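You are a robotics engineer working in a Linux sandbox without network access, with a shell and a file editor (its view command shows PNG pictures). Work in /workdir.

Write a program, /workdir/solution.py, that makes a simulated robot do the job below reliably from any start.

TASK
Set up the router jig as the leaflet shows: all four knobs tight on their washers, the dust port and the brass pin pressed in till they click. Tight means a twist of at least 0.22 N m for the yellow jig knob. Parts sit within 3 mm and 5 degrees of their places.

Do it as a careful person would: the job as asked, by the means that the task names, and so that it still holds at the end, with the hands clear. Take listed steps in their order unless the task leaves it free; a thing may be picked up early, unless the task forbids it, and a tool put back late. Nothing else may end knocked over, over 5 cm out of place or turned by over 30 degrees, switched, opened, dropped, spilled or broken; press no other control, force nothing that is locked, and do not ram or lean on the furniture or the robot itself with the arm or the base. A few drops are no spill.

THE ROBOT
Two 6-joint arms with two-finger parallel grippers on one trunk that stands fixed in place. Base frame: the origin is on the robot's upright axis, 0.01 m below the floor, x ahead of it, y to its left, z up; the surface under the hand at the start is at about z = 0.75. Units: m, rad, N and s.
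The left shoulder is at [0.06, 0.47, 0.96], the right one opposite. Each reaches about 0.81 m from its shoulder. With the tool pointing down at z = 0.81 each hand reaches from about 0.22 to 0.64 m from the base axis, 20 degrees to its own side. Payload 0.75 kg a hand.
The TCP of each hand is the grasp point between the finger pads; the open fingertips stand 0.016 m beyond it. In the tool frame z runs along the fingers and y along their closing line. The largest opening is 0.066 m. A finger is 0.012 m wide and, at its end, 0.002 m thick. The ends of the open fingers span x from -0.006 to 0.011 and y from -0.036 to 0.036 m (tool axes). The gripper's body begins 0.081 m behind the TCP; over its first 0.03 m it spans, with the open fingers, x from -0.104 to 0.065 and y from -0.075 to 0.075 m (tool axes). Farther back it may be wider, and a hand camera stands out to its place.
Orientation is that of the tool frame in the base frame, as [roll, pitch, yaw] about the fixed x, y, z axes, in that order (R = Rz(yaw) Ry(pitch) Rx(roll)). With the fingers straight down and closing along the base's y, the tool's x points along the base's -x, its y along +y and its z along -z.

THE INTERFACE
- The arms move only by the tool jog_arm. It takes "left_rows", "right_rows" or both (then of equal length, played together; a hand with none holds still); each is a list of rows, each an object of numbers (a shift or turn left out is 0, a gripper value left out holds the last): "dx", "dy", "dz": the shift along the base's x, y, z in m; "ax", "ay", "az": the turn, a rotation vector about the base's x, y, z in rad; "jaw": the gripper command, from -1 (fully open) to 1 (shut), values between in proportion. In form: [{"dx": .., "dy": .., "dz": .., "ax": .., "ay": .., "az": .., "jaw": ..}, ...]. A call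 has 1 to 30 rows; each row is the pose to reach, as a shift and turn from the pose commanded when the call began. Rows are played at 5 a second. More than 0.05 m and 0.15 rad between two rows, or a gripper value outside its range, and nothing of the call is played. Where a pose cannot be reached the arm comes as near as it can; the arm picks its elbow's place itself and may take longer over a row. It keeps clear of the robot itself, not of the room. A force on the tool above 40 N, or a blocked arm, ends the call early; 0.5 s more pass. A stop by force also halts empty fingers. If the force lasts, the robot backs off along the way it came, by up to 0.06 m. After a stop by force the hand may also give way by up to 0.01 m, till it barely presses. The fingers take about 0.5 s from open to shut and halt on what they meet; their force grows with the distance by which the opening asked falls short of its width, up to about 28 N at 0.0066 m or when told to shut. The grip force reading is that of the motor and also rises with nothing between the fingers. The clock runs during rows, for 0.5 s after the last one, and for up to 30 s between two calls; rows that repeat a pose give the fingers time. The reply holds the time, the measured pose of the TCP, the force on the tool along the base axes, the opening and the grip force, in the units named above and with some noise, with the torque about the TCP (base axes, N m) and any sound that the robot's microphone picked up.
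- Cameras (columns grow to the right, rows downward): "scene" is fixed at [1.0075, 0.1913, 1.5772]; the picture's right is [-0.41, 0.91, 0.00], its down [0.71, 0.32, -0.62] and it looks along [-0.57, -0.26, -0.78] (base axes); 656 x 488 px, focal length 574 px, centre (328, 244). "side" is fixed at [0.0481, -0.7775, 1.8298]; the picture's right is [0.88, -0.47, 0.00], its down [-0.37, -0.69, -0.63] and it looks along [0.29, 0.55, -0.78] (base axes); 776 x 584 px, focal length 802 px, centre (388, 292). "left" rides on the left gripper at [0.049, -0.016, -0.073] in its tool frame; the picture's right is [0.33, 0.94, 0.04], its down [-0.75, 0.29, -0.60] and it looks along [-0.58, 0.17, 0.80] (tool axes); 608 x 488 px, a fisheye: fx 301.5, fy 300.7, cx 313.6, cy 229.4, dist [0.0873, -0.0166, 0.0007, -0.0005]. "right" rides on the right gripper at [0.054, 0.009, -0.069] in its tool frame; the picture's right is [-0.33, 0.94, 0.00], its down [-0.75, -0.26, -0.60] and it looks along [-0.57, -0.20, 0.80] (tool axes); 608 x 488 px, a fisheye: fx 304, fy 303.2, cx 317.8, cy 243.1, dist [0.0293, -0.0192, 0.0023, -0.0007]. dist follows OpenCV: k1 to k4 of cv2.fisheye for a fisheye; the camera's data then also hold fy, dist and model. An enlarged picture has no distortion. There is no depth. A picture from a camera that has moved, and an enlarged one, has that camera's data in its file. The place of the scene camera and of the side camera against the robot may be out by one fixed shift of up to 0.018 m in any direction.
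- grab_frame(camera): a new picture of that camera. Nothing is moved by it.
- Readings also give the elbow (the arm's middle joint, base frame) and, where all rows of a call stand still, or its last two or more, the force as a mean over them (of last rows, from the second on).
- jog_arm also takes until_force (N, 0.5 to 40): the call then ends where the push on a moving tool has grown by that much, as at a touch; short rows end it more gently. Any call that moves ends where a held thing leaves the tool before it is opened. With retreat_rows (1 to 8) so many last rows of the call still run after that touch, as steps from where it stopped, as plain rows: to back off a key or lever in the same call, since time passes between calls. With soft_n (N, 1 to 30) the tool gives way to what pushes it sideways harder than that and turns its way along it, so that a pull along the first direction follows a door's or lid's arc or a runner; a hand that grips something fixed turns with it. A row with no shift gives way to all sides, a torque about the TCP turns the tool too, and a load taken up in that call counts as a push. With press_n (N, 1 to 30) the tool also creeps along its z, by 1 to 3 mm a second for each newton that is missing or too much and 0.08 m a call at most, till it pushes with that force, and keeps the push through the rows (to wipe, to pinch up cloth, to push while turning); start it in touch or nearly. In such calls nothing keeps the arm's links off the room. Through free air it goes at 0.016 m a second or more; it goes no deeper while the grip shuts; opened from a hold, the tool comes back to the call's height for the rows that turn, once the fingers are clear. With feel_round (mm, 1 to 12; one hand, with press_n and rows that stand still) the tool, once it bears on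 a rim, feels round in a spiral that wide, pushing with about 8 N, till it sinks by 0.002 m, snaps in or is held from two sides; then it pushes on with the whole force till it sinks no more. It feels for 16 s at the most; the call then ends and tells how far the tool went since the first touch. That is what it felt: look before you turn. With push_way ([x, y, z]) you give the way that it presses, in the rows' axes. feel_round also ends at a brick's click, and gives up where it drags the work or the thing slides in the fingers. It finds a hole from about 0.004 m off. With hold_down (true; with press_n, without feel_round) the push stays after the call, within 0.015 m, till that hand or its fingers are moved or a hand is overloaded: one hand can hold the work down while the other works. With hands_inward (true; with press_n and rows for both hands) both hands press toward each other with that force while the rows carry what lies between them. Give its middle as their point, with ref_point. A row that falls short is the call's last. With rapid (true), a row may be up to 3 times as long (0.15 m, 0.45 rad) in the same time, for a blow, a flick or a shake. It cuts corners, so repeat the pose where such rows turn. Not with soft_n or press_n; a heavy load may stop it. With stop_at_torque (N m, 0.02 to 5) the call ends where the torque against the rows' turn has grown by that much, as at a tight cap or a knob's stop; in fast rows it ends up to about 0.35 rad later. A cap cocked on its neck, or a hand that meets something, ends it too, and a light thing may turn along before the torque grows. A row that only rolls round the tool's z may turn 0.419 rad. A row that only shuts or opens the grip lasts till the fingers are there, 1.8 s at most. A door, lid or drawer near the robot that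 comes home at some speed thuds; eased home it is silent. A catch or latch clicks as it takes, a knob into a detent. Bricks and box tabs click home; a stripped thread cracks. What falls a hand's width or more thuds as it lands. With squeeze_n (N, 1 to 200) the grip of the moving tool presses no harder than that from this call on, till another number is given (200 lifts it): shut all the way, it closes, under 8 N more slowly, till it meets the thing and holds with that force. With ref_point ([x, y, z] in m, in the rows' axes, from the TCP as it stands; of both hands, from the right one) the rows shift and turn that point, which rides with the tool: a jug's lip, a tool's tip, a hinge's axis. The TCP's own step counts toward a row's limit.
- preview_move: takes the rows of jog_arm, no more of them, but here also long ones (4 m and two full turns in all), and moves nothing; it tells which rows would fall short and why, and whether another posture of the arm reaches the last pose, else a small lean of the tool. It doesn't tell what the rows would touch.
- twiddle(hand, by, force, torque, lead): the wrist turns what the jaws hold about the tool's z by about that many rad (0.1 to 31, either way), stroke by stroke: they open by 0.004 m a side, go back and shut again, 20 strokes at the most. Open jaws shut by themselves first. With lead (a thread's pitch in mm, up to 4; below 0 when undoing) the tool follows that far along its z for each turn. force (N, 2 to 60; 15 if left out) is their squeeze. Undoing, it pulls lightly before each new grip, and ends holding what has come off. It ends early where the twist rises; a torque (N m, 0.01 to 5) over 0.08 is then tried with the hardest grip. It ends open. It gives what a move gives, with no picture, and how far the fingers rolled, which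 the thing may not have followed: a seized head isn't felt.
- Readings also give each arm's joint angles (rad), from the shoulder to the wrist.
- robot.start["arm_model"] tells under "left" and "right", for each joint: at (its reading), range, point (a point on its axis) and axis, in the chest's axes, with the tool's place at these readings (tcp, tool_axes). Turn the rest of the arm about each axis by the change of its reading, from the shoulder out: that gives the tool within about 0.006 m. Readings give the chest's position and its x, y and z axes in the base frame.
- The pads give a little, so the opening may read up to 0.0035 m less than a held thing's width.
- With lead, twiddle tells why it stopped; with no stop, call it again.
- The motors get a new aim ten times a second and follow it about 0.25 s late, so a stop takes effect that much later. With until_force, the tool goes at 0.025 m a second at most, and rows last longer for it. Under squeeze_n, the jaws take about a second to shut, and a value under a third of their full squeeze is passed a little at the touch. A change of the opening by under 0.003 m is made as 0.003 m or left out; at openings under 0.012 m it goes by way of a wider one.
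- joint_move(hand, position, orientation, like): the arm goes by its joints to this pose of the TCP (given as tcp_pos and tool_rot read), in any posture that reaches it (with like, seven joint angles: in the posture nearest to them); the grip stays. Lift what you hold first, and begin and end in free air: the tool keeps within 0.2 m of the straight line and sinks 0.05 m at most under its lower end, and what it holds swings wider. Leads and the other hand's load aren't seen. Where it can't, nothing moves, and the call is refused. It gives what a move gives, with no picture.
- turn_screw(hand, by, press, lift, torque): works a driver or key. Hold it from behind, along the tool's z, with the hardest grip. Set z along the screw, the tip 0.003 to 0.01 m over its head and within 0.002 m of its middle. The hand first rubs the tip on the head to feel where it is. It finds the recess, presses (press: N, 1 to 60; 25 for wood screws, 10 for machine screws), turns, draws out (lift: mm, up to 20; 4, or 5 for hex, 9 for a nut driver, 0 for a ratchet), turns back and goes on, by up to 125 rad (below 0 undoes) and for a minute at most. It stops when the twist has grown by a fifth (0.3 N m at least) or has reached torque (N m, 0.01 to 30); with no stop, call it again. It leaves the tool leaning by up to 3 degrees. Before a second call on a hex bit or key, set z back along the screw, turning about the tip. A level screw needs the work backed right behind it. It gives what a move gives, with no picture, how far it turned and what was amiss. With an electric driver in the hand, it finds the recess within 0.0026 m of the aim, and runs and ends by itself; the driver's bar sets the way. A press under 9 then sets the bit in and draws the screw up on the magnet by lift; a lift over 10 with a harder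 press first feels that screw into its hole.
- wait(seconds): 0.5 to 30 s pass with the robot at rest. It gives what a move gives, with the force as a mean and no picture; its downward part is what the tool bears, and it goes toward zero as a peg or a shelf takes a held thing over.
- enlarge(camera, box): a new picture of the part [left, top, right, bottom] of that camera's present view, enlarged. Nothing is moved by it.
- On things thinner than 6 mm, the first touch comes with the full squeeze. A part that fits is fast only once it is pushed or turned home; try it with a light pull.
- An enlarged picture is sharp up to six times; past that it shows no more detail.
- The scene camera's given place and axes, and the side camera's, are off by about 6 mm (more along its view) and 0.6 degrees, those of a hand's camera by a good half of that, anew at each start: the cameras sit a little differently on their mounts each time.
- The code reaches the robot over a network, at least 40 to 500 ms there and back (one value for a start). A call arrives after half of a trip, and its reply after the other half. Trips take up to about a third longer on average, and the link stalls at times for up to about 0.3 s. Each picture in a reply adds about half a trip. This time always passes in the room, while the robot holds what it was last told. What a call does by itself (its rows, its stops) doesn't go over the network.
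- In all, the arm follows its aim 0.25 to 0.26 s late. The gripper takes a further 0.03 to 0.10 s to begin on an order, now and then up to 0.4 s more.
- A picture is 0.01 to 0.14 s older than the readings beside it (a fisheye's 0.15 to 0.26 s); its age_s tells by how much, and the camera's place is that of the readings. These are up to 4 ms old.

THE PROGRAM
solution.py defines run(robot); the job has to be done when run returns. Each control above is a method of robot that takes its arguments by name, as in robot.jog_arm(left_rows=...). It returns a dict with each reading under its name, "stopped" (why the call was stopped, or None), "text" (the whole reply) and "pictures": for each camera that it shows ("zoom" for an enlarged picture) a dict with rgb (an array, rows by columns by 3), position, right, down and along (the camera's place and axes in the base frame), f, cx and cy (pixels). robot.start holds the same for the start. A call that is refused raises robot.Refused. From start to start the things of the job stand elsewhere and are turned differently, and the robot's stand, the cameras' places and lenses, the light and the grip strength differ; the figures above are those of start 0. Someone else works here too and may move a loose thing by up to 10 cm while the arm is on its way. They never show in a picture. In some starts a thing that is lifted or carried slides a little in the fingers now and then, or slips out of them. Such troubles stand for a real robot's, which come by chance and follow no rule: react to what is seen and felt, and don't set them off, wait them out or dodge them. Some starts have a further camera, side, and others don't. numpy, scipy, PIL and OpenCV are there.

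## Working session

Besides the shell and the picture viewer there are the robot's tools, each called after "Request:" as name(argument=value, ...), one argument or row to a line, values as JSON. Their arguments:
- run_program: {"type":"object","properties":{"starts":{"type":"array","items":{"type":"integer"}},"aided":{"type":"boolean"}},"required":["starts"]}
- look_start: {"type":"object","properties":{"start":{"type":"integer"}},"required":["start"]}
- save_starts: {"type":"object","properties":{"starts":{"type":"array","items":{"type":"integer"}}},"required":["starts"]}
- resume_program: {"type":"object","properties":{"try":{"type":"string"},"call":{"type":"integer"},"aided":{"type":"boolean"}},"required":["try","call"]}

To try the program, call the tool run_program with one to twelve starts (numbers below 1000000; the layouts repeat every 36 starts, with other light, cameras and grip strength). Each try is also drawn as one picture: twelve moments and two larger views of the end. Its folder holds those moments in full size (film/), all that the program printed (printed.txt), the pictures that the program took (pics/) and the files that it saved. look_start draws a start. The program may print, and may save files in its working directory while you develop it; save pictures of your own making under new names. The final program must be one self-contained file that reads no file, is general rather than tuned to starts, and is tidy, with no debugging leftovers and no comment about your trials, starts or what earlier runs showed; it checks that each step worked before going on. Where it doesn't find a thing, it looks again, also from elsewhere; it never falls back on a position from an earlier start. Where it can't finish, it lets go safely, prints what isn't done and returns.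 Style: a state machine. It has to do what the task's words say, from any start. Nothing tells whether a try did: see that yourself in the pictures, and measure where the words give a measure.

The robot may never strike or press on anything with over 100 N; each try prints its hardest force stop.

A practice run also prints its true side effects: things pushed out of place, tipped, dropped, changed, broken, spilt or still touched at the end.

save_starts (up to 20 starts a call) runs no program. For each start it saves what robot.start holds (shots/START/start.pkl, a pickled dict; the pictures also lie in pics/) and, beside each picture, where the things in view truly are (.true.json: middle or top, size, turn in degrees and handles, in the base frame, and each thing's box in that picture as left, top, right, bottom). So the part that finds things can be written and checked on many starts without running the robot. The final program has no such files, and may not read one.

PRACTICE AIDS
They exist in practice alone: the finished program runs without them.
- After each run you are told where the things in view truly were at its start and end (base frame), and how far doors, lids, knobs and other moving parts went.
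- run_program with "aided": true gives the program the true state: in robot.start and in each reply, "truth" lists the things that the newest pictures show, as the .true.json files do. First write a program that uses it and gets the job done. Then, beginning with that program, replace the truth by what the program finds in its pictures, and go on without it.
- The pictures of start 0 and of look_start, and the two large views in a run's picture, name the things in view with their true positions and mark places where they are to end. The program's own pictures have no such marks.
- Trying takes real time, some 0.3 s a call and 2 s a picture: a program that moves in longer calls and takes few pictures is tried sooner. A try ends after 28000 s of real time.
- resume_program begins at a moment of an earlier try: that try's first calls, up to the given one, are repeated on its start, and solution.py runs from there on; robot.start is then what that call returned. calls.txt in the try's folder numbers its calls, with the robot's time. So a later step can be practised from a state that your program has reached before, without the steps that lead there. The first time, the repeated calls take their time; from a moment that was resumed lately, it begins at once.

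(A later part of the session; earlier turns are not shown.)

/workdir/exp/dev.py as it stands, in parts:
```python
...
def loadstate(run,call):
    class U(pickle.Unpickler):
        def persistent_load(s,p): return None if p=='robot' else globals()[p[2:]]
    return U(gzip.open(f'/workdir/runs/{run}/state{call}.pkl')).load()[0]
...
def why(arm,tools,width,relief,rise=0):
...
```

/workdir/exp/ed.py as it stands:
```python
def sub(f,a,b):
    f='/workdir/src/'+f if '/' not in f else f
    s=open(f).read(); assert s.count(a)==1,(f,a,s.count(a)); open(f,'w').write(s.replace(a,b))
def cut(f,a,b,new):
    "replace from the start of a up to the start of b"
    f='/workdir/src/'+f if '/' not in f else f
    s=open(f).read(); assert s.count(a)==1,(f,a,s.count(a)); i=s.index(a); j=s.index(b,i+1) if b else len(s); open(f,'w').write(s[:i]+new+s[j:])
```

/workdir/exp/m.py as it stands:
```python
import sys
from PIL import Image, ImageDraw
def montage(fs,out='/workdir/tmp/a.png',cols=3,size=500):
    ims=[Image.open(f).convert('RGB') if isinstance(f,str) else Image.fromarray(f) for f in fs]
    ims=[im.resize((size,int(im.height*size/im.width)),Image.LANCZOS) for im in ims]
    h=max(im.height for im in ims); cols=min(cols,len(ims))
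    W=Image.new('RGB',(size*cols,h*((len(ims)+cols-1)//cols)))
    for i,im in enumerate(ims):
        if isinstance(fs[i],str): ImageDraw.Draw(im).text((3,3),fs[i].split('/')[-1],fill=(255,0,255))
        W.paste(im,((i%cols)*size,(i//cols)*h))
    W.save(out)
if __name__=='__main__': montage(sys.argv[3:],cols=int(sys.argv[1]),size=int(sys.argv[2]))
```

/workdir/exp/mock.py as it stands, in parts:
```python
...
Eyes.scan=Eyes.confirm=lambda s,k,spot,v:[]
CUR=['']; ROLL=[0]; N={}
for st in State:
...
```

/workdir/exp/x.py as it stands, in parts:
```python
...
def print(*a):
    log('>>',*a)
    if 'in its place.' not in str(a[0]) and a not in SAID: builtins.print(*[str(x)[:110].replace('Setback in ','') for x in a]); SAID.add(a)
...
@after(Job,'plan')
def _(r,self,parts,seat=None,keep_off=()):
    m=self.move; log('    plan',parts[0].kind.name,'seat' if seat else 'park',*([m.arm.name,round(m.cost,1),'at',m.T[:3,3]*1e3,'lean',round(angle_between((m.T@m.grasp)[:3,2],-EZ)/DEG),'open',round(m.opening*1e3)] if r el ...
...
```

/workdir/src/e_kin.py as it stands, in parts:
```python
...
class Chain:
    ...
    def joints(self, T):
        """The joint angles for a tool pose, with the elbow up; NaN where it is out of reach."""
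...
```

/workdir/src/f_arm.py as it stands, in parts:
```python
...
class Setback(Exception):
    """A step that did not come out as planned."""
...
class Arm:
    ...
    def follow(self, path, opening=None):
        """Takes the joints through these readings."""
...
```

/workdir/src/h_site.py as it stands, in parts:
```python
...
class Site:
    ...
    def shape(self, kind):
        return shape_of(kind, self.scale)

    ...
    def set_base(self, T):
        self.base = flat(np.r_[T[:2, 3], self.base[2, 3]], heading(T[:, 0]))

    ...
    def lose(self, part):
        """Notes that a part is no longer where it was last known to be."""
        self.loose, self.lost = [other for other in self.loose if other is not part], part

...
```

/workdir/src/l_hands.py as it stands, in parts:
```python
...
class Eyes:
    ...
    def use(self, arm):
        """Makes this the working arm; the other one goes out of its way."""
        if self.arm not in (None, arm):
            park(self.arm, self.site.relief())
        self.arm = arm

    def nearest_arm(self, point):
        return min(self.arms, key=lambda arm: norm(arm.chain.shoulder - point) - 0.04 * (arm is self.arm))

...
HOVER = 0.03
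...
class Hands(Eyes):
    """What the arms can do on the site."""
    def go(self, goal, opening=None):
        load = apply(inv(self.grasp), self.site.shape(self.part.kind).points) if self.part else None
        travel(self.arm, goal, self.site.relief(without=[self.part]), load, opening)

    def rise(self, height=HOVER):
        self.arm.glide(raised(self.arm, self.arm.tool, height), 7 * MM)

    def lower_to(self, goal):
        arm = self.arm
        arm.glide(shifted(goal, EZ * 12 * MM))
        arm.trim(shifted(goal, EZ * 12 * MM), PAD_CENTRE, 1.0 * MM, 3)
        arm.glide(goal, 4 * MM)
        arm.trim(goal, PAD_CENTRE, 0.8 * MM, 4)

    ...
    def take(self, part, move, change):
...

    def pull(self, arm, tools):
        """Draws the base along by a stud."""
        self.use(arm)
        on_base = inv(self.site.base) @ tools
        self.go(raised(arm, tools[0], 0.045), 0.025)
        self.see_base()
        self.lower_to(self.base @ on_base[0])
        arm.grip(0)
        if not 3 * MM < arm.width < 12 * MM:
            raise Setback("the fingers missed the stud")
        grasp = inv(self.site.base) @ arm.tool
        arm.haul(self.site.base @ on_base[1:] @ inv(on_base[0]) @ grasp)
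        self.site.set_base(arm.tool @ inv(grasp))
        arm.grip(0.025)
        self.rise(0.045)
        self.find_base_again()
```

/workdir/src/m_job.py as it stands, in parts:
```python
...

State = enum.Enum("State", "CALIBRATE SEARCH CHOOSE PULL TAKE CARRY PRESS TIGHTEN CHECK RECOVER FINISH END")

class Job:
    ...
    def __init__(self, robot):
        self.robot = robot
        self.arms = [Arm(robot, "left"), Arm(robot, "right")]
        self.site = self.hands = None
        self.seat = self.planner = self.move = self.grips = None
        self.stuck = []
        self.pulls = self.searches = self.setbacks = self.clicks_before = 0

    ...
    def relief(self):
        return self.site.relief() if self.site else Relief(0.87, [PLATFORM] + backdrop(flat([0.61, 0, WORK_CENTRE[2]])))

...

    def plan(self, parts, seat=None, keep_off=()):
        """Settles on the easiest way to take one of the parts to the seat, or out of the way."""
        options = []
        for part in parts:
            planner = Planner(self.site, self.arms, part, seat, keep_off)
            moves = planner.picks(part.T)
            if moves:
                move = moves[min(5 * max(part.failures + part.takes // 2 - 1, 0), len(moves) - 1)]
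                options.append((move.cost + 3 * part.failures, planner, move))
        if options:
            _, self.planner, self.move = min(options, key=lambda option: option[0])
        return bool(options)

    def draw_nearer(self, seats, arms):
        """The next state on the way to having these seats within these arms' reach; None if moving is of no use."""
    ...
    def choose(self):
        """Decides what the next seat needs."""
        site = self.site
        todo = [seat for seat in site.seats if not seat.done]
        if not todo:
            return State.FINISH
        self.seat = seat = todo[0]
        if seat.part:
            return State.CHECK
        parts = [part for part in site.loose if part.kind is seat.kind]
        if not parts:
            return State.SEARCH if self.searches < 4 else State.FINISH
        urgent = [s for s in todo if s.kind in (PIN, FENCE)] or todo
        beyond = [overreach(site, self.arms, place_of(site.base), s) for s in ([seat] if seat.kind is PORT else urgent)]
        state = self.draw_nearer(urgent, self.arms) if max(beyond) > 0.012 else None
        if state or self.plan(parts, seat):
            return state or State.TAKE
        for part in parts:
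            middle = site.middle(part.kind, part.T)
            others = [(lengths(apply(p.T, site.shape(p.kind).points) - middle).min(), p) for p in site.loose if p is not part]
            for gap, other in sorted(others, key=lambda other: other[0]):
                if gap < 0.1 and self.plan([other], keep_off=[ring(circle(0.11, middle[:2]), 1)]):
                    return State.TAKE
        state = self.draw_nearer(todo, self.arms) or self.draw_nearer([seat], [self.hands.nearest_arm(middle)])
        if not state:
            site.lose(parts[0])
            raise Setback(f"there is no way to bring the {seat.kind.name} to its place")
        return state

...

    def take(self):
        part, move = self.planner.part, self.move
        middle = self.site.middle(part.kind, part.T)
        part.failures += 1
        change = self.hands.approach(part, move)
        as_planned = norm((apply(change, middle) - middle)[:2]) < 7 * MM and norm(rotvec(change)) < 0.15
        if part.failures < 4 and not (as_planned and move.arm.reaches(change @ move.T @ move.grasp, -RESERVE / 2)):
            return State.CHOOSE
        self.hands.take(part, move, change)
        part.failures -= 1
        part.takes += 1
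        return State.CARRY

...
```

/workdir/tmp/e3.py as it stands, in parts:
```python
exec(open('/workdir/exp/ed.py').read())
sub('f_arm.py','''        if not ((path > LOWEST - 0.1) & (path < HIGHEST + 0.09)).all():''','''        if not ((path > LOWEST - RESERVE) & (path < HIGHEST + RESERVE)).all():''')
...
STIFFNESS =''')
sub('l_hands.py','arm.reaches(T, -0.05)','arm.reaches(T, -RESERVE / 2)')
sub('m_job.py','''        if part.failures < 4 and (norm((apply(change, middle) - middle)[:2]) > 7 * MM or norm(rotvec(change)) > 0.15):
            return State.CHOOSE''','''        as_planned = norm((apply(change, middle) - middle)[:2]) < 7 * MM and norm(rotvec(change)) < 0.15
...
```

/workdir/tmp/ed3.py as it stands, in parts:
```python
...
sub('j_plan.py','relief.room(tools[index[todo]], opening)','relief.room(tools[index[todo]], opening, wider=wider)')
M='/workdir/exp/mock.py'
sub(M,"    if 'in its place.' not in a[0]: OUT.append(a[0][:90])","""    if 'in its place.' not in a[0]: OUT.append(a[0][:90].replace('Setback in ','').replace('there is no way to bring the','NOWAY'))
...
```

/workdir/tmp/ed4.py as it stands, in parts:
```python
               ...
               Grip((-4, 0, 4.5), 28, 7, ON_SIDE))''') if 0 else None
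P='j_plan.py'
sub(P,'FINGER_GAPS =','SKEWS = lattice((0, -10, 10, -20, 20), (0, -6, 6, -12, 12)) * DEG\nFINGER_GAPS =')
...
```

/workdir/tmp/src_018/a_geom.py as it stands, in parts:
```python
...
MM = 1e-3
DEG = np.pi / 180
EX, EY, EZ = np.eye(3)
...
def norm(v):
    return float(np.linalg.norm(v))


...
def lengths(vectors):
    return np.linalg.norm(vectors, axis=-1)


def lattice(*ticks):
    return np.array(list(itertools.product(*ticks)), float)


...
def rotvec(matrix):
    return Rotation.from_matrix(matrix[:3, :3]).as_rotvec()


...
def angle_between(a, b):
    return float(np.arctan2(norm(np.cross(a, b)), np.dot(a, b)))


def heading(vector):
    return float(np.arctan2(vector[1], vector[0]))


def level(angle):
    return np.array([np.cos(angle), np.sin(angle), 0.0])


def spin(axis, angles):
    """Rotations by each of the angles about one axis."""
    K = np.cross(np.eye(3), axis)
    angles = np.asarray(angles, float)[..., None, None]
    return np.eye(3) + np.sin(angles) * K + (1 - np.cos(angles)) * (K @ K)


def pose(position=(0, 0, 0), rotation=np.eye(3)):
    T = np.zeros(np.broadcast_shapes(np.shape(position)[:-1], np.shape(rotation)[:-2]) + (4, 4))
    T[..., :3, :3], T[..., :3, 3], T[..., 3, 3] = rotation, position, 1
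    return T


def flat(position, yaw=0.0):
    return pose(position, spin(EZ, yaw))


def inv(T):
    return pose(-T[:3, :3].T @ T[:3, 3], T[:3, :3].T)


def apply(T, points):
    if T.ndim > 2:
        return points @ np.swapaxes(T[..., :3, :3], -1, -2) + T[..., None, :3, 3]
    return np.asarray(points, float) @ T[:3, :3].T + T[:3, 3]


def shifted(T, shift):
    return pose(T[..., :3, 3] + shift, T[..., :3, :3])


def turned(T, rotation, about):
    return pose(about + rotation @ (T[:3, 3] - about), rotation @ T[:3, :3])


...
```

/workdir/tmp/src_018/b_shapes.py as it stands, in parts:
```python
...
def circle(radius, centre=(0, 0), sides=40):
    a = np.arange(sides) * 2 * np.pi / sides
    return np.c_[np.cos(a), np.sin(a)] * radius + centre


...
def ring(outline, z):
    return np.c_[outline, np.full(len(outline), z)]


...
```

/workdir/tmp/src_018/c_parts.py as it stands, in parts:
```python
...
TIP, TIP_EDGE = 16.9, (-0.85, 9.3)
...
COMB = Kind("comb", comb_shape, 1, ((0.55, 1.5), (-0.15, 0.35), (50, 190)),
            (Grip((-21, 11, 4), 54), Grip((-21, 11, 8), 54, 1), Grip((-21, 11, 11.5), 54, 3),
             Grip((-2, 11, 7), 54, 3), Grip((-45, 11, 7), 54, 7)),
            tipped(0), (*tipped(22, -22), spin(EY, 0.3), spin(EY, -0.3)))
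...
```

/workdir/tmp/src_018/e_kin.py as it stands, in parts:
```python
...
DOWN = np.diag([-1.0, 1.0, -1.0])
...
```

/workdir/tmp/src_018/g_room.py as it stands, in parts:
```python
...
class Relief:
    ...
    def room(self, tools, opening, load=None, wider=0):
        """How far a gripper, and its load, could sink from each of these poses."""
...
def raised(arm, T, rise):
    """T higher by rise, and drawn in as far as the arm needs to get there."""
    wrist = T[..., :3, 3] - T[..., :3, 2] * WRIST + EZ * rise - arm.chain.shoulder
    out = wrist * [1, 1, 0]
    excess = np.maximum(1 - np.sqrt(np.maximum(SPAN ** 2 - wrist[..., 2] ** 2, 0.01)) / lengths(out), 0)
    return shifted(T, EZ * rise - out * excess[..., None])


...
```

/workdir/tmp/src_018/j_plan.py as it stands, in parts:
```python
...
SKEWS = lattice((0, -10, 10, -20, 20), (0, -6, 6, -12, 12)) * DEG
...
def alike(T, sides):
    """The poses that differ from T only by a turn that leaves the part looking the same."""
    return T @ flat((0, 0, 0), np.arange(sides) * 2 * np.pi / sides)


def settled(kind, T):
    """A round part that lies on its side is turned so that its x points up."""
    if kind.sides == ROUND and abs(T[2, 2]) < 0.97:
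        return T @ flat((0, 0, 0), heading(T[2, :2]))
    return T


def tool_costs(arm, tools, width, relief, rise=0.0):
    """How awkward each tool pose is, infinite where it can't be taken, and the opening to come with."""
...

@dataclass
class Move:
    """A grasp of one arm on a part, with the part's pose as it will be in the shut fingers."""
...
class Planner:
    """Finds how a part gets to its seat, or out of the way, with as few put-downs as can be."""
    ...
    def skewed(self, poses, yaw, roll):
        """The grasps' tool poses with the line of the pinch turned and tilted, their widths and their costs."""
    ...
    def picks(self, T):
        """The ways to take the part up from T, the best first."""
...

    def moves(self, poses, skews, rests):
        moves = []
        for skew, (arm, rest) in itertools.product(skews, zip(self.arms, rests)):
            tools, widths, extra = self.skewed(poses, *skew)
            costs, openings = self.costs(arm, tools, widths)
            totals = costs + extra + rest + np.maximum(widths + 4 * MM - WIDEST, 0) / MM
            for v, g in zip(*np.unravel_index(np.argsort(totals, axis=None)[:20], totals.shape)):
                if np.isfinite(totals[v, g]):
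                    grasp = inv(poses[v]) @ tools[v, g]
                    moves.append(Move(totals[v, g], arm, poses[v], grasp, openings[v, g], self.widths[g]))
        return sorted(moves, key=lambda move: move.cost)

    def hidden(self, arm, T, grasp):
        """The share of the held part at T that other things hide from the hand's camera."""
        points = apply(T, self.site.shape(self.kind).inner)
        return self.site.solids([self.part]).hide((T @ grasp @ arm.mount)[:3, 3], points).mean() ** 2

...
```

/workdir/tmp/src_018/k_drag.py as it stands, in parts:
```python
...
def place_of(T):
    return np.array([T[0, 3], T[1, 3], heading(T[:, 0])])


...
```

```bash
cd /workdir && cat > tmp/e4.py <<'EOF'
exec(open('/workdir/exp/ed.py').read())
sub('j_plan.py','''@dataclass
class Move:''','''def nudging(site, arm, part):
    """The tool's poses along a push with shut fingers that turns a long part to point at the arm; or None."""
    middle, (length, width, _) = site.middle(part.kind, part.T), np.ptp(site.shape(part.kind).corners, axis=0)
    outward, frame = heading(middle - arm.chain.shoulder), flat(middle, heading(part.T[:, 0]))
    turn = np.clip((outward - heading(part.T[:, 0]) + np.pi / 2) % np.pi - np.pi / 2, -0.85, 0.85)
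    around, others, options = site.relief(), site.relief([part]), [(np.inf, None)]
    for end, lean, flip in itertools.product((1, -1), np.arange(0, 56, 5) * DEG, (0, np.pi)):
        pivot = apply(frame, -EX * 0.25 * end * length)
        contact = apply(frame, end * np.array([0.36 * length, -np.sign(turn) * (width / 2 + 3 * MM), 0]))
        spots = pivot + spin(EZ, np.linspace(-np.sign(turn) * 0.018 / length, turn, 14)) @ (contact - pivot)
        rotation = spin(EZ, outward) @ spin(EY, -lean) @ spin(EZ, flip) @ DOWN
        tools = pose(spots - rotation @ [np.mean(TIP_EDGE), 0, TIP] * MM, rotation)
        tools = shifted(tools, np.minimum(MM - others.room(tools, 0.012, wider=4), 4 * MM)[:, None] * EZ)
        cost = tool_costs(arm, tools, 0, others, 0.01)[0].max() + tool_costs(arm, tools[:1], 0, around)[0][0]
        options.append((cost + 50 * (spots[-1] - spots[0]) @ level(outward), tools))
    return min(options, key=lambda option: option[0])[1] if part.kind.sides == 1 and abs(turn) > 0.3 else None


@dataclass
class Move:''')
sub('j_plan.py','''    def moves(self, poses, skews, rests):''','''    def any_picks(self, T):
        """The ways to take the part up at all, those first after which it can be let go most nearly as it should lie."""
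        from_above = -self.grasps[:, :3, 2] @ self.kind.lies[0][2]
        return self.moves(alike(settled(self.kind, T), self.kind.sides), SKEWS, [20 * (1 - from_above)] * len(self.arms))

    def moves(self, poses, skews, rests):''')
sub('m_job.py','CHOOSE PULL TAKE','CHOOSE PULL NUDGE TAKE')
sub('m_job.py','''    def plan(self, parts, seat=None, keep_off=()):''','''    def plan(self, parts, seat=None, keep_off=(), picks=Planner.picks):''')
sub('m_job.py','moves = planner.picks(part.T)','moves = picks(planner, part.T)')
sub('m_job.py','self.move = self.grips = None','self.move = self.grips = self.sweep = None')
cut('m_job.py','''        if state or self.plan(parts, seat):''','''    def take(self):''','''        return state or (State.TAKE if self.plan(parts, seat) else self.make_way(parts, todo))

    def make_way(self, parts, todo):
        """The next state where none of these parts can be brought to the seat as things lie."""
        site, seat = self.site, self.seat
        for part in parts:
            middle = site.middle(part.kind, part.T)
            others = [(lengths(apply(p.T, site.shape(p.kind).points) - middle).min(), p) for p in site.loose if p is not part]
            for gap, other in sorted(others, key=lambda other: other[0]):
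                if gap < 0.1 and self.plan([other], keep_off=[ring(circle(0.11, middle[:2]), 1)]):
                    return State.TAKE
        part = min(parts, key=lambda part: part.failures)
        arm = self.hands.nearest_arm(part.T[:3, 3])
        state = self.draw_nearer(todo, self.arms) or self.draw_nearer([seat], [arm])
        if state:
            return state
        self.sweep = part, arm, nudging(site, arm, part)
        if part.failures < 5 and self.sweep[2] is not None:
            return State.NUDGE
        if part.takes < 6 and self.plan(parts, seat, picks=Planner.any_picks):
            return State.TAKE
        site.lose(part)
        raise Setback(f"there is no way to bring the {seat.kind.name} to its place")

    def pull(self):
        self.pulls += 1
        self.hands.pull(*self.grips)
        return State.CHOOSE

    def nudge(self):
        part, arm, tools = self.sweep
        self.hands.nudge(arm, tools)
        self.site.lose(part)
        return State.SEARCH

''')
sub('l_hands.py','''    def pull(self, arm, tools):''','''    def nudge(self, arm, tools):
        """Pushes with the shut fingers through these poses."""
        self.use(arm)
        self.go(raised(arm, tools[0], HOVER), 4 * MM)
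        self.lower_to(tools[0])
        arm.follow(arm.joints(np.r_[tools, tools[-2:-4:-1]]))
        self.rise()

    def pull(self, arm, tools):''')
EOF
python3 tmp/e4.py; sed -i 's/def _(r,self,parts,seat=None,keep_off=()):/def _(r,self,parts,seat=None,**k):/' exp/x.py
python3 - <<'EOF'
s=open('/workdir/exp/mock.py').read()
s=s.replace("CUR=['']","""_nd=Hands.nudge
def m_nudge(s,arm,tools):
    _nd(s,arm,tools); p=J.sweep[0]; t=apply(tools,(EZ*TIP*MM)[None])[:,0]; a=heading(t[-1]-t[-2])-heading(t[4]-t[3]); a=(a+np.pi)%(2*np.pi)-np.pi
    p.T=turned(shifted(p.T,(t[-1]-t[4])*[1,1,0]),spin(EZ,a),t[-1]); builtins.print('nudge',arm.name,t[[0,4,-1]]*1e3,round(a/DEG),'lean',round(angle_between(tools[0,:3,2],-EZ)/DEG))
Hands.nudge=m_nudge
CUR=['']""")
open('/workdir/exp/mock.py','w').write(s)
EOF
for k in 1 2 3; do exp/mk.sh $k 8 30; done
```

```text
8 takes=5 pulls=3 12s ['CHOOSE: NOWAY comb to its place', 'Not done: comb, washer, washer, washer, washer, knob, knob, k
30 takes=15 pulls=3 35s ok 
8 takes=4 pulls=3 11s ['CHOOSE: NOWAY comb to its place', 'Not done: comb, washer, washer, washer, washer, knob, knob, k
30 takes=15 pulls=3 34s ok 
8 takes=5 pulls=3 12s ['CHOOSE: NOWAY comb to its place', 'Not done: comb, washer, washer, washer, washer, knob, knob, k
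30 takes=15 pulls=3 34s ok 
```

```bash
cd /workdir && cat > tmp/t5.py <<'EOF'
exec(open('/workdir/exp/dev.py').read())
J=loadstate('mock',8); site=J.site; p=site.lost; site.loose.append(p); arm=J.arms[0]; print(J.hands.nearest_arm(p.T[:3,3]).name)
_tc=tool_costs; K=[0]
def tool_costs(arm,tools,w,relief,rise=0):
    r=_tc(arm,tools,w,relief,rise); lean=round(angle_between(tools[0,:3,2],-EZ)/DEG)
    if lean>=40: print(lean,round(tools[0,2,0],1),(apply(tools,(EZ*TIP*MM)[None])[[0,-1],0]*1e3).round().tolist(),np.isfinite(r[0]).sum(),why(arm,tools,w,relief,rise)[1:])
    return r
nudging(site,arm,p); print(site.board[2,3],site.table)
EOF
python3 tmp/t5.py | cut -c1-170; sed -n '/^def finger_section/,/^def /p' src/c_parts.py; grep -n "^TIP\|^PAD_\|^LENS\|^WIDEST" src/*.py
```

```text
left
40 -0.6 [[624.0, 69.0, 758.0], [681.0, 55.0, 745.0]] 6 ([14, 14, 14, 14, 8], [[4.0, 14.0, 20.0], [4.0, 17.0, 4.0]])
40 -0.6 [[624.0, 69.0, 758.0], [624.0, 69.0, 758.0]] 0 ([1, 1, 1, 1, 1], [[4.0, 17.0, -19.0]])
40 0.6 [[619.0, 72.0, 752.0], [676.0, 58.0, 743.0]] 0 ([14, 14, 14, 14, 0], [])
40 0.6 [[619.0, 72.0, 752.0], [619.0, 72.0, 752.0]] 0 ([1, 1, 1, 1, 0], [])
45 -0.7 [[624.0, 69.0, 758.0], [681.0, 55.0, 746.0]] 4 ([14, 14, 14, 14, 8], [[4.0, 10.0, 9.0], [4.0, 7.0, 5.0]])
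45 -0.7 [[624.0, 69.0, 758.0], [624.0, 69.0, 758.0]] 0 ([1, 1, 1, 1, 0], [])
45 0.7 [[619.0, 72.0, 752.0], [676.0, 58.0, 752.0]] 0 ([14, 14, 14, 14, 0], [])
45 0.7 [[619.0, 72.0, 752.0], [619.0, 72.0, 752.0]] 0 ([1, 1, 1, 1, 0], [])
50 -0.8 [[624.0, 69.0, 758.0], [681.0, 55.0, 754.0]] 2 ([14, 14, 14, 14, 2], [[8.0, 8.0, 1.0], [8.0, 8.0, 1.0]])
50 -0.8 [[624.0, 69.0, 758.0], [624.0, 69.0, 758.0]] 0 ([1, 1, 1, 1, 0], [])
50 0.8 [[619.0, 72.0, 752.0], [676.0, 58.0, 752.0]] 0 ([14, 14, 14, 14, 0], [])
50 0.8 [[619.0, 72.0, 752.0], [619.0, 72.0, 752.0]] 0 ([1, 1, 1, 1, 0], [])
55 -0.8 [[624.0, 69.0, 758.0], [680.0, 55.0, 758.0]] 0 ([14, 14, 14, 14, 0], [])
55 -0.8 [[624.0, 69.0, 758.0], [624.0, 69.0, 758.0]] 0 ([1, 1, 1, 1, 0], [])
55 0.8 [[620.0, 72.0, 752.0], [676.0, 58.0, 752.0]] 0 ([14, 14, 14, 14, 0], [])
55 0.8 [[620.0, 72.0, 752.0], [620.0, 72.0, 752.0]] 0 ([1, 1, 1, 1, 0], [])
40 -0.6 [[703.0, 110.0, 758.0], [646.0, 124.0, 755.0]] 10 ([14, 14, 14, 14, 10], [[8.0, 14.0, 14.0], [5.0, 11.0, 16.0]])
40 -0.6 [[703.0, 110.0, 758.0], [703.0, 110.0, 758.0]] 0 ([1, 1, 1, 1, 0], [])
40 0.6 [[698.0, 113.0, 752.0], [641.0, 127.0, 752.0]] 0 ([14, 14, 14, 14, 0], [])
40 0.6 [[698.0, 113.0, 752.0], [698.0, 113.0, 752.0]] 0 ([1, 1, 1, 1, 0], [])
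45 -0.7 [[703.0, 110.0, 758.0], [646.0, 124.0, 758.0]] 8 ([14, 14, 14, 14, 8], [[13.0, 25.0, 14.0], [10.0, 12.0, 11.0]])
45 -0.7 [[703.0, 110.0, 758.0], [703.0, 110.0, 758.0]] 0 ([1, 1, 1, 1, 0], [])
45 0.7 [[698.0, 113.0, 752.0], [641.0, 127.0, 752.0]] 0 ([14, 14, 14, 14, 0], [])
45 0.7 [[698.0, 113.0, 752.0], [698.0, 113.0, 752.0]] 0 ([1, 1, 1, 1, 0], [])
50 -0.8 [[703.0, 110.0, 758.0], [646.0, 124.0, 758.0]] 1 ([14, 14, 14, 14, 1], [[13.0, 23.0, 6.0]])
50 -0.8 [[703.0, 110.0, 758.0], [703.0, 110.0, 758.0]] 0 ([1, 1, 1, 1, 1], [[-6.0, -1.0, 6.0]])
50 0.8 [[698.0, 113.0, 752.0], [641.0, 127.0, 752.0]] 0 ([14, 14, 14, 14, 0], [])
50 0.8 [[698.0, 113.0, 752.0], [698.0, 113.0, 752.0]] 0 ([1, 1, 1, 1, 0], [])
55 -0.8 [[702.0, 110.0, 758.0], [646.0, 124.0, 758.0]] 0 ([14, 14, 14, 14, 0], [])
55 -0.8 [[702.0, 110.0, 758.0], [702.0, 110.0, 758.0]] 0 ([1, 1, 1, 1, 0], [])
55 0.8 [[698.0, 113.0, 752.0], [642.0, 127.0, 752.0]] 0 ([14, 14, 14, 14, 0], [])
55 0.8 [[698.0, 113.0, 752.0], [698.0, 113.0, 752.0]] 0 ([1, 1, 1, 1, 0], [])
0.747 0.737547619047619
def finger_section(z, opening, side):
    """The outline of a finger at z millimetres along the tool."""
    back = (TIP - z) / (TIP + 20)
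    inner, outer = opening / MM / 2 + np.array([-0.27 + 3.4 * min(back, 1), 0.5 + 15.5 * min(back, 1.7)])
    bulge = 12 * np.clip(back - 1, 0, 0.5)
    x0, x1 = TIP_EDGE[0] - 12.35 * back, TIP_EDGE[1] + 7.9 * back + bulge
    return ring(rectangle(x0, x1, *sorted((side * inner, side * outer))), z)


def finger_shape(opening):
src/c_parts.py:82:WIDEST = 0.066
src/c_parts.py:83:TIP, TIP_EDGE = 16.9, (-0.85, 9.3)
src/c_parts.py:84:PAD_CENTRE = np.array([4.2, 0, 11.9]) * MM
src/c_parts.py:85:LENS = np.array([52, 0, -71]) * MM
```

```bash
cd /workdir && cat > tmp/e5.py <<'EOF'
exec(open('/workdir/exp/ed.py').read())
cut('j_plan.py','def nudging(site, arm, part):','@dataclass\nclass Move:','')
sub('j_plan.py','''    def hidden(self, arm, T, grasp):''','''    def pushes(self):
        """Straight pushes on the part's sides: the spots that the fingertips pass, and the part's pose at each."""
        site, T = self.site, self.part.T
        frame, half = flat(site.middle(self.kind, T), heading(T[:, 0])), np.ptp(site.shape(self.kind).corners, axis=0) / 2
        for side, aside, slant in lattice(np.arange(4) * np.pi / 2, (-0.7, 0, 0.7), (-0.35, 0, 0.35)):
            contact = apply(frame, (level(side + np.pi / 2) * aside - level(side)) * half)
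            step, poses = level(heading(T[:, 0]) + side + slant) * 4 * MM, [T]
            while len(poses) < 16 and abs(rotvec(poses[-1] @ inv(T))[2] - slant) < 0.45:
                spot = contact + step * (len(poses) - 1)
                lever = spot - site.middle(self.kind, poses[-1])
                angle = np.cross(lever, step)[2] / (half[:2] @ half[:2] / 3 + lever @ lever)
                poses.append(shifted(turned(poses[-1], spin(EZ, angle), spot), step))
            yield contact + np.outer(np.arange(-4, len(poses) - 1), step), np.array([T] * 3 + poses)

    def nudge(self, arm):
        """The tool's poses along the push with shut fingers after which the arm can best take the part; or None."""
        swing, lean, flip = lattice((-0.3, 0, 0.3), np.arange(0, 56, 5) * DEG, (0, np.pi)).T
        outward = heading(self.part.T[:3, 3] - arm.chain.shoulder)
        rotations = spin(EZ, outward + swing) @ spin(EY, -lean) @ spin(EZ, flip) @ DOWN
        around, options = self.site.relief(), [(np.inf, None)]
        for spots, poses in self.pushes():
            tools = pose(spots[:, None] - rotations @ [np.mean(TIP_EDGE), 0, TIP] * MM, rotations)
            room = self.relief.room(tools.reshape(-1, 4, 4), 4 * MM).reshape(len(spots), -1, 1)
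            tools = shifted(tools, np.minimum(1.5 * MM - room, 3 * MM) * EZ)
            costs = tool_costs(arm, tools, 0, self.relief)[0]
            costs[0] = tool_costs(arm, tools[0], 0, around)[0]
            skews = (self.skewed(poses, yaw, 0) for yaw in np.unique(SKEWS[:, 0]))
            after = np.min([(self.costs(arm, *skew[:2])[0] + skew[2]).min(1) for skew in skews], axis=0)
            totals = np.maximum.accumulate(costs)[6:] + (after[5:-1] + after[6:])[:, None]
            k, r = np.unravel_index(totals.argmin(), totals.shape) if totals.size else (0, 0)
            options.append((totals.min(initial=np.inf), tools[:k + 7, r]))
        return min(options, key=lambda option: option[0])[1]

    def hidden(self, arm, T, grasp):''')
cut('m_job.py','''        state = self.draw_nearer(todo, self.arms) or self.draw_nearer([seat], [arm])''','''        if part.takes < 6''','''        self.planner = Planner(site, self.arms, part, seat)
        self.sweep = arm, None if self.planner.any_picks(part.T) or self.nudges > 5 else self.planner.nudge(arm)
        if self.sweep[1] is not None:
            return State.NUDGE
        state = self.draw_nearer(todo, self.arms) or self.draw_nearer([seat], [arm])
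        if state:
            return state
''')
cut('m_job.py','''        part, arm, tools = self.sweep''','''        return State.SEARCH''','''        self.nudges += 1
        self.hands.nudge(*self.sweep)
        self.site.lose(self.planner.part)
''')
sub('m_job.py','self.pulls = self.searches =','self.pulls = self.nudges = self.searches =')
sub('m_job.py','self.move = self.grips = self.sweep = None','self.move = self.sweep = None')
s=open('/workdir/src/m_job.py').read().replace('self.grips','self.sweep'); open('/workdir/src/m_job.py','w').write(s)
s=open('/workdir/exp/mock.py').read()
a=s.index('def m_nudge'); b=s.index('Hands.nudge=m_nudge')
s=s[:a]+'''def m_nudge(s,arm,tools):
    _nd(s,arm,tools); p=J.planner.part; t=apply(tools,np.array([[np.mean(TIP_EDGE),0,TIP]])*MM)[:,0]
    sp,ps=min(J.planner.pushes(),key=lambda x:norm((x[0][0]-t[0])[:2])); p.T=ps[len(t)-1]
    builtins.print('nudge',arm.name,(t[[0,-1]]*1e3).round().tolist(),J.site.middle(p.kind,p.T)*1e3,round(heading(p.T[:,0])/DEG),'lean',round(angle_between(tools[0,:3,2],-EZ)/DEG))
'''+s[b:]
open('/workdir/exp/mock.py','w').write(s)
EOF
cat exp/ed.py; python3 tmp/e5.py;  grep -n "^def pose" -A8 src/a_geom.py; for k in 1 2 3; do exp/mk.sh $k 8 30; done
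```

```text
def sub(f,a,b):
    f='/workdir/src/'+f if '/' not in f else f
    s=open(f).read(); assert s.count(a)==1,(f,a,s.count(a)); open(f,'w').write(s.replace(a,b))
def cut(f,a,b,new):
    "replace from the start of a up to the start of b"
    f='/workdir/src/'+f if '/' not in f else f
    s=open(f).read(); assert s.count(a)==1,(f,a,s.count(a)); i=s.index(a); j=s.index(b,i+1) if b else len(s); open(f,'w').write(s[:i]+new+s[j:])
78:def pose(position=(0, 0, 0), rotation=np.eye(3)):
79-    T = np.zeros(np.broadcast_shapes(np.shape(position)[:-1], np.shape(rotation)[:-2]) + (4, 4))
80-    T[..., :3, :3], T[..., :3, 3], T[..., 3, 3] = rotation, position, 1
81-    return T
82-
83-
84-def flat(position, yaw=0.0):
85-    return pose(position, spin(EZ, yaw))
86-
8 takes=5 pulls=3 13s ['CHOOSE: NOWAY comb to its place', 'Not done: comb, washer, washer, washer, washer, knob, knob, k
30 takes=15 pulls=3 34s ok 
8 takes=4 pulls=3 12s ['CHOOSE: NOWAY comb to its place', 'Not done: comb, washer, washer, washer, washer, knob, knob, k
30 takes=15 pulls=3 34s ok 
8 takes=5 pulls=3 13s ['CHOOSE: NOWAY comb to its place', 'Not done: comb, washer, washer, washer, washer, knob, knob, k
30 takes=15 pulls=3 34s ok 
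```

```bash
cd /workdir && cat > tmp/t5.py <<'EOF'
exec(open('/workdir/exp/dev.py').read())
J=loadstate('mock',8); site=J.site; p=site.lost; site.loose.append(p); arm=J.arms[0]; print(place_of(site.base))
site.set_base(flat([.42,-.02,0],-np.pi/2))
self=Planner(site,J.arms,p,J.seat)
swing, lean, flip = lattice((-0.3, 0, 0.3), np.arange(0, 56, 5) * DEG, (0, np.pi)).T
outward = heading(self.part.T[:3, 3] - arm.chain.shoulder)
rotations = spin(EZ, outward + swing) @ spin(EY, -lean) @ spin(EZ, flip) @ DOWN
around=site.relief()
for spots, poses in self.pushes():
    tools = pose(spots[:, None] - rotations @ [np.mean(TIP_EDGE), 0, TIP] * MM, rotations)
    room = self.relief.room(tools.reshape(-1, 4, 4), 4 * MM).reshape(len(spots), -1, 1)
    tools = shifted(tools, np.minimum(1.5 * MM - room, 3 * MM) * EZ)
    costs = tool_costs(arm, tools, 0, self.relief)[0]; n0=np.isfinite(costs[0]).sum()
    costs[0] = tool_costs(arm, tools[0], 0, around)[0]
    skews = (self.skewed(poses, yaw, 0) for yaw in np.unique(SKEWS[:, 0]))
    after = np.min([(self.costs(arm, *skew[:2])[0] + skew[2]).min(1) for skew in skews], axis=0)
    if n0 or np.isfinite(after).any(): print((spots[[0,-1],:2]*1e3).round().tolist(),len(spots),'end',(site.middle(COMB,poses[-1])[:2]*1e3).round(),round(heading(poses[-1][:,0])/DEG),'start',n0,np.isfinite(costs[0]).sum(),'path',np.isfinite(np.maximum.accumulate(costs)).any(1).sum(),'after',np.flatnonzero(np.isfinite(after))[:1])
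EOF
python3 tmp/t5.py
```

```text
[ 0.43  0.2  -1.76]
[[651.0, 147.0], [642.0, 125.0]] 7 end [662.  83.] -84 start 20 20 path 7 after []
[[645.0, 148.0], [643.0, 84.0]] 17 end [676.  51.] -65 start 21 21 path 17 after []
[[640.0, 147.0], [662.0, 79.0]] 19 end [684.  36.] -86 start 24 24 path 19 after []
[[668.0, 146.0], [658.0, 120.0]] 8 end [659.  76.] -86 start 17 17 path 8 after []
[[663.0, 148.0], [660.0, 76.0]] 19 end [659.  31.] -92 start 19 19 path 19 after []
[[657.0, 147.0], [666.0, 120.0]] 8 end [662.  76.] -98 start 20 20 path 8 after []
[[686.0, 146.0], [659.0, 79.0]] 19 end [635.  37.] -98 start 13 12 path 19 after []
[[681.0, 147.0], [679.0, 83.0]] 17 end [643.  52.] -119 start 15 15 path 16 after []
[[675.0, 146.0], [683.0, 123.0]] 7 end [659.  83.] -100 start 17 14 path 7 after []
[[620.0, 69.0], [638.0, 62.0]] 6 end [665.  91.] -85 start 3 3 path 3 after []
[[619.0, 64.0], [663.0, 62.0]] 12 end [678.  99.] -65 start 3 3 path 3 after [10]
[[619.0, 58.0], [688.0, 81.0]] 19 end [694. 120.] -51 start 1 1 path 2 after [17]
[[621.0, 98.0], [647.0, 87.0]] 8 end [676.  88.] -86 start 14 14 path 8 after []
[[620.0, 92.0], [691.0, 90.0]] 19 end [721.  89.] -92 start 14 14 path 16 after []
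[[620.0, 87.0], [647.0, 96.0]] 8 end [676.  93.] -98 start 6 6 path 8 after []
[[622.0, 126.0], [688.0, 99.0]] 19 end [692.  60.] -133 start 18 18 path 18 after []
[[620.0, 121.0], [664.0, 119.0]] 12 end [677.  82.] -119 start 18 18 path 12 after []
[[621.0, 115.0], [640.0, 122.0]] 6 end [665.  91.] -99 start 16 16 path 6 after []
[[677.0, 34.0], [679.0, 98.0]] 17 end [646. 131.] -65 start 0 0 path 0 after [9]
[[682.0, 35.0], [660.0, 103.0]] 19 end [638. 146.] -86 start 0 0 path 0 after [17]
[[636.0, 36.0], [663.0, 103.0]] 19 end [687. 144.] -98 start 1 1 path 11 after []
[[647.0, 36.0], [639.0, 59.0]] 7 end [663.  99.] -100 start 1 0 path 0 after []
[[702.0, 113.0], [684.0, 120.0]] 6 end [657.  91.] -85 start 2 0 path 0 after []
[[703.0, 118.0], [659.0, 120.0]] 12 end [644.  83.] -65 start 0 0 path 0 after [7]
[[703.0, 124.0], [634.0, 101.0]] 19 end [628.  62.] -51 start 1 0 path 0 after [9]
[[702.0, 90.0], [631.0, 92.0]] 19 end [601.  93.] -92 start 0 0 path 0 after [14]
```

```bash
cd /workdir && cat src/k_drag.py | sed -n 1,100p
```

```text
# ---------------------------------------------------------------- planning how to draw the base within reach

EASY_REACH = 0.565
LEEWAY = {PIN: (0, 0.06), FENCE: (0.12, 0), PORT: (0, 0.08), COMB: (0.1, 0), WASHER: (0, 0.06), KNOB: (0, 0)}
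GYRATION = 0.11
PULL_STEP = 0.0125


def in_frames(places, points):
    """The points' x and y in each of the level frames given by x, y and yaw."""
    dx, dy = np.moveaxis(points[:, :2] - places[..., None, :2], -1, 0)
    cos, sin = np.cos(places[..., 2:]), np.sin(places[..., 2:])
    return np.stack([cos * dx + sin * dy, cos * dy - sin * dx], -1)


def overreach(site, arms, places, seat):
    """How far a seat lies beyond easy reach with the base at these places.

    A leaning hand gains some reach: along the base for the long parts, any way for the round ones."""
    along, around = LEEWAY[seat.kind]
    shoulders = in_frames(places, np.array([arm.chain.shoulder for arm in arms]))
    offsets = np.maximum(np.abs(shoulders - np.array(seat.spot[:2]) * site.unit) - [along, 0], 0)
    return np.maximum(lengths(offsets).min(-1) - around - EASY_REACH, 0)


def place_of(T):
    return np.array([T[0, 3], T[1, 3], heading(T[:, 0])])


def dragged(places, stud, shifts):
    """Where the base gets to when one of its studs is drawn by a small shift."""
    lever = (spin(EZ, places[..., 2]) @ np.r_[stud, 0])[..., :2]
    across = lever[..., ::-1] * [-1, 1]
    turn = (across * shifts).sum(-1, keepdims=True) / (GYRATION ** 2 + stud @ stud)
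    return places + np.concatenate([shifts - turn * across, turn], -1)


@dataclass
class Pull:
    """One pull at a stud: the base's places on the way."""
    seat: Seat
    places: np.ndarray


class Mover:
    """Finds a few pulls at the studs that bring the seats within reach, and the parts that are in the way."""

    def __init__(self, site, arms, urgent, reaching, fixed):
        self.site, self.arms, self.urgent, self.reaching = site, arms, urgent, reaching
        self.half = site.shape(BASE).corners.max(0)[:2]
        self.start = place_of(site.base)
        self.things = [apply(p.T, site.shape(p.kind).points[::len(site.shape(p.kind).points) // 40 + 1]) for p in site.loose]
        self.things += site.clouds()[:2]
        self.tolls = np.array([1000 if p in fixed else 12 if p.kind is FENCE else 2.5 for p in site.loose] + [1000] * 2)
        self.margins = np.minimum(self.gaps(self.start) - 2 * MM, 0.012)
        self.overhang_limit = np.maximum(self.overhang(self.start) + 3 * MM, 0.008)

    def gaps(self, places):
        return np.stack([(np.abs(in_frames(places, points)) - self.half).max(-1).min(-1) for points in self.things], -1)

    def overhang(self, places):
        corners = apply(inv(self.site.board) @ flat(places * [1, 1, 0], places[..., 2]), self.site.shape(BASE).clouds[0][:4])
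        extent = np.concatenate([corners[..., :2], -corners[..., :2]], -1).max(-2)
        return extent - np.tile(self.site.shape(BOARD).corners.max(0)[:2], 2)

    def shortfall(self, places):
        return (500 * sum(overreach(self.site, self.reaching, places, seat) for seat in self.urgent)
                + 8 * sum(overreach(self.site, self.arms, places, seat) for seat in self.site.seats if not seat.done))

    def grips(self, seat, places):
        """The best arm and tool poses for holding this stud through these places; None if there are none."""
        site, relief = self.site, self.site.relief(without=[BASE])
        while seat.under and not seat.under.part:
            seat = Seat(seat.kind, (*seat.spot[:2], seat.under.spot[2]), 0, seat.under.under)
        point = np.add(seat.spot, (0, 0, 4)) * site.unit
        grasps = np.concatenate([pinches(point, spin(EZ, yaw * DEG), np.arange(-50, 51, 10) * DEG) for yaw in range(0, 180, 15)])
        tools = flat(np.c_[places[:, :2], np.full(len(places), site.base[2, 3])], places[:, 2])[:, None] @ grasps
        options, askew = [], (1 - (tools[:, :, :3, 1] @ unit((tools[-1] - tools[0])[:, :3, 3].mean(0))) ** 2).mean(0)
        for arm in self.arms:
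            first = tool_costs(arm, tools[0], 0.014, relief, rise=0.015)[0]
            last = tool_costs(arm, tools[-1], 0.014, Relief(0, [PLATFORM]), rise=0.015)[0]
            costs = np.where(np.abs(arm.joints(tools[0]) - arm.joints(tools[-1])).max(1) < 1.5, first + last + 6 * askew, np.inf)
            options.append((costs.min(), arm, tools[:, costs.argmin()]))
        cost, arm, tools = min(options, key=lambda option: option[0])
        return (arm, tools) if np.isfinite(cost) else None

    def plan(self):
        """The pulls, and the parts that have to go before them."""
        site = self.site
        studs = [s for s in site.seats if s.kind is KNOB and not s.part]
        ways = np.array([level(angle * DEG)[:2] for angle in range(0, 360, 15)]) * PULL_STEP
        shoulders = np.array([arm.chain.shoulder for arm in self.arms])
        beam = [(0.0, [], self.start, np.zeros(len(self.things), bool))]
        best = (self.shortfall(self.start) - 1, [], beam[0][3])
        for _ in range(3):
            spent, histories, starts, hits = (np.array(c) if k != 1 else c for k, c in enumerate(zip(*beam)))
            found = []
            for seat in studs:
                if not histories[0] and not self.grips(seat, starts):
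```

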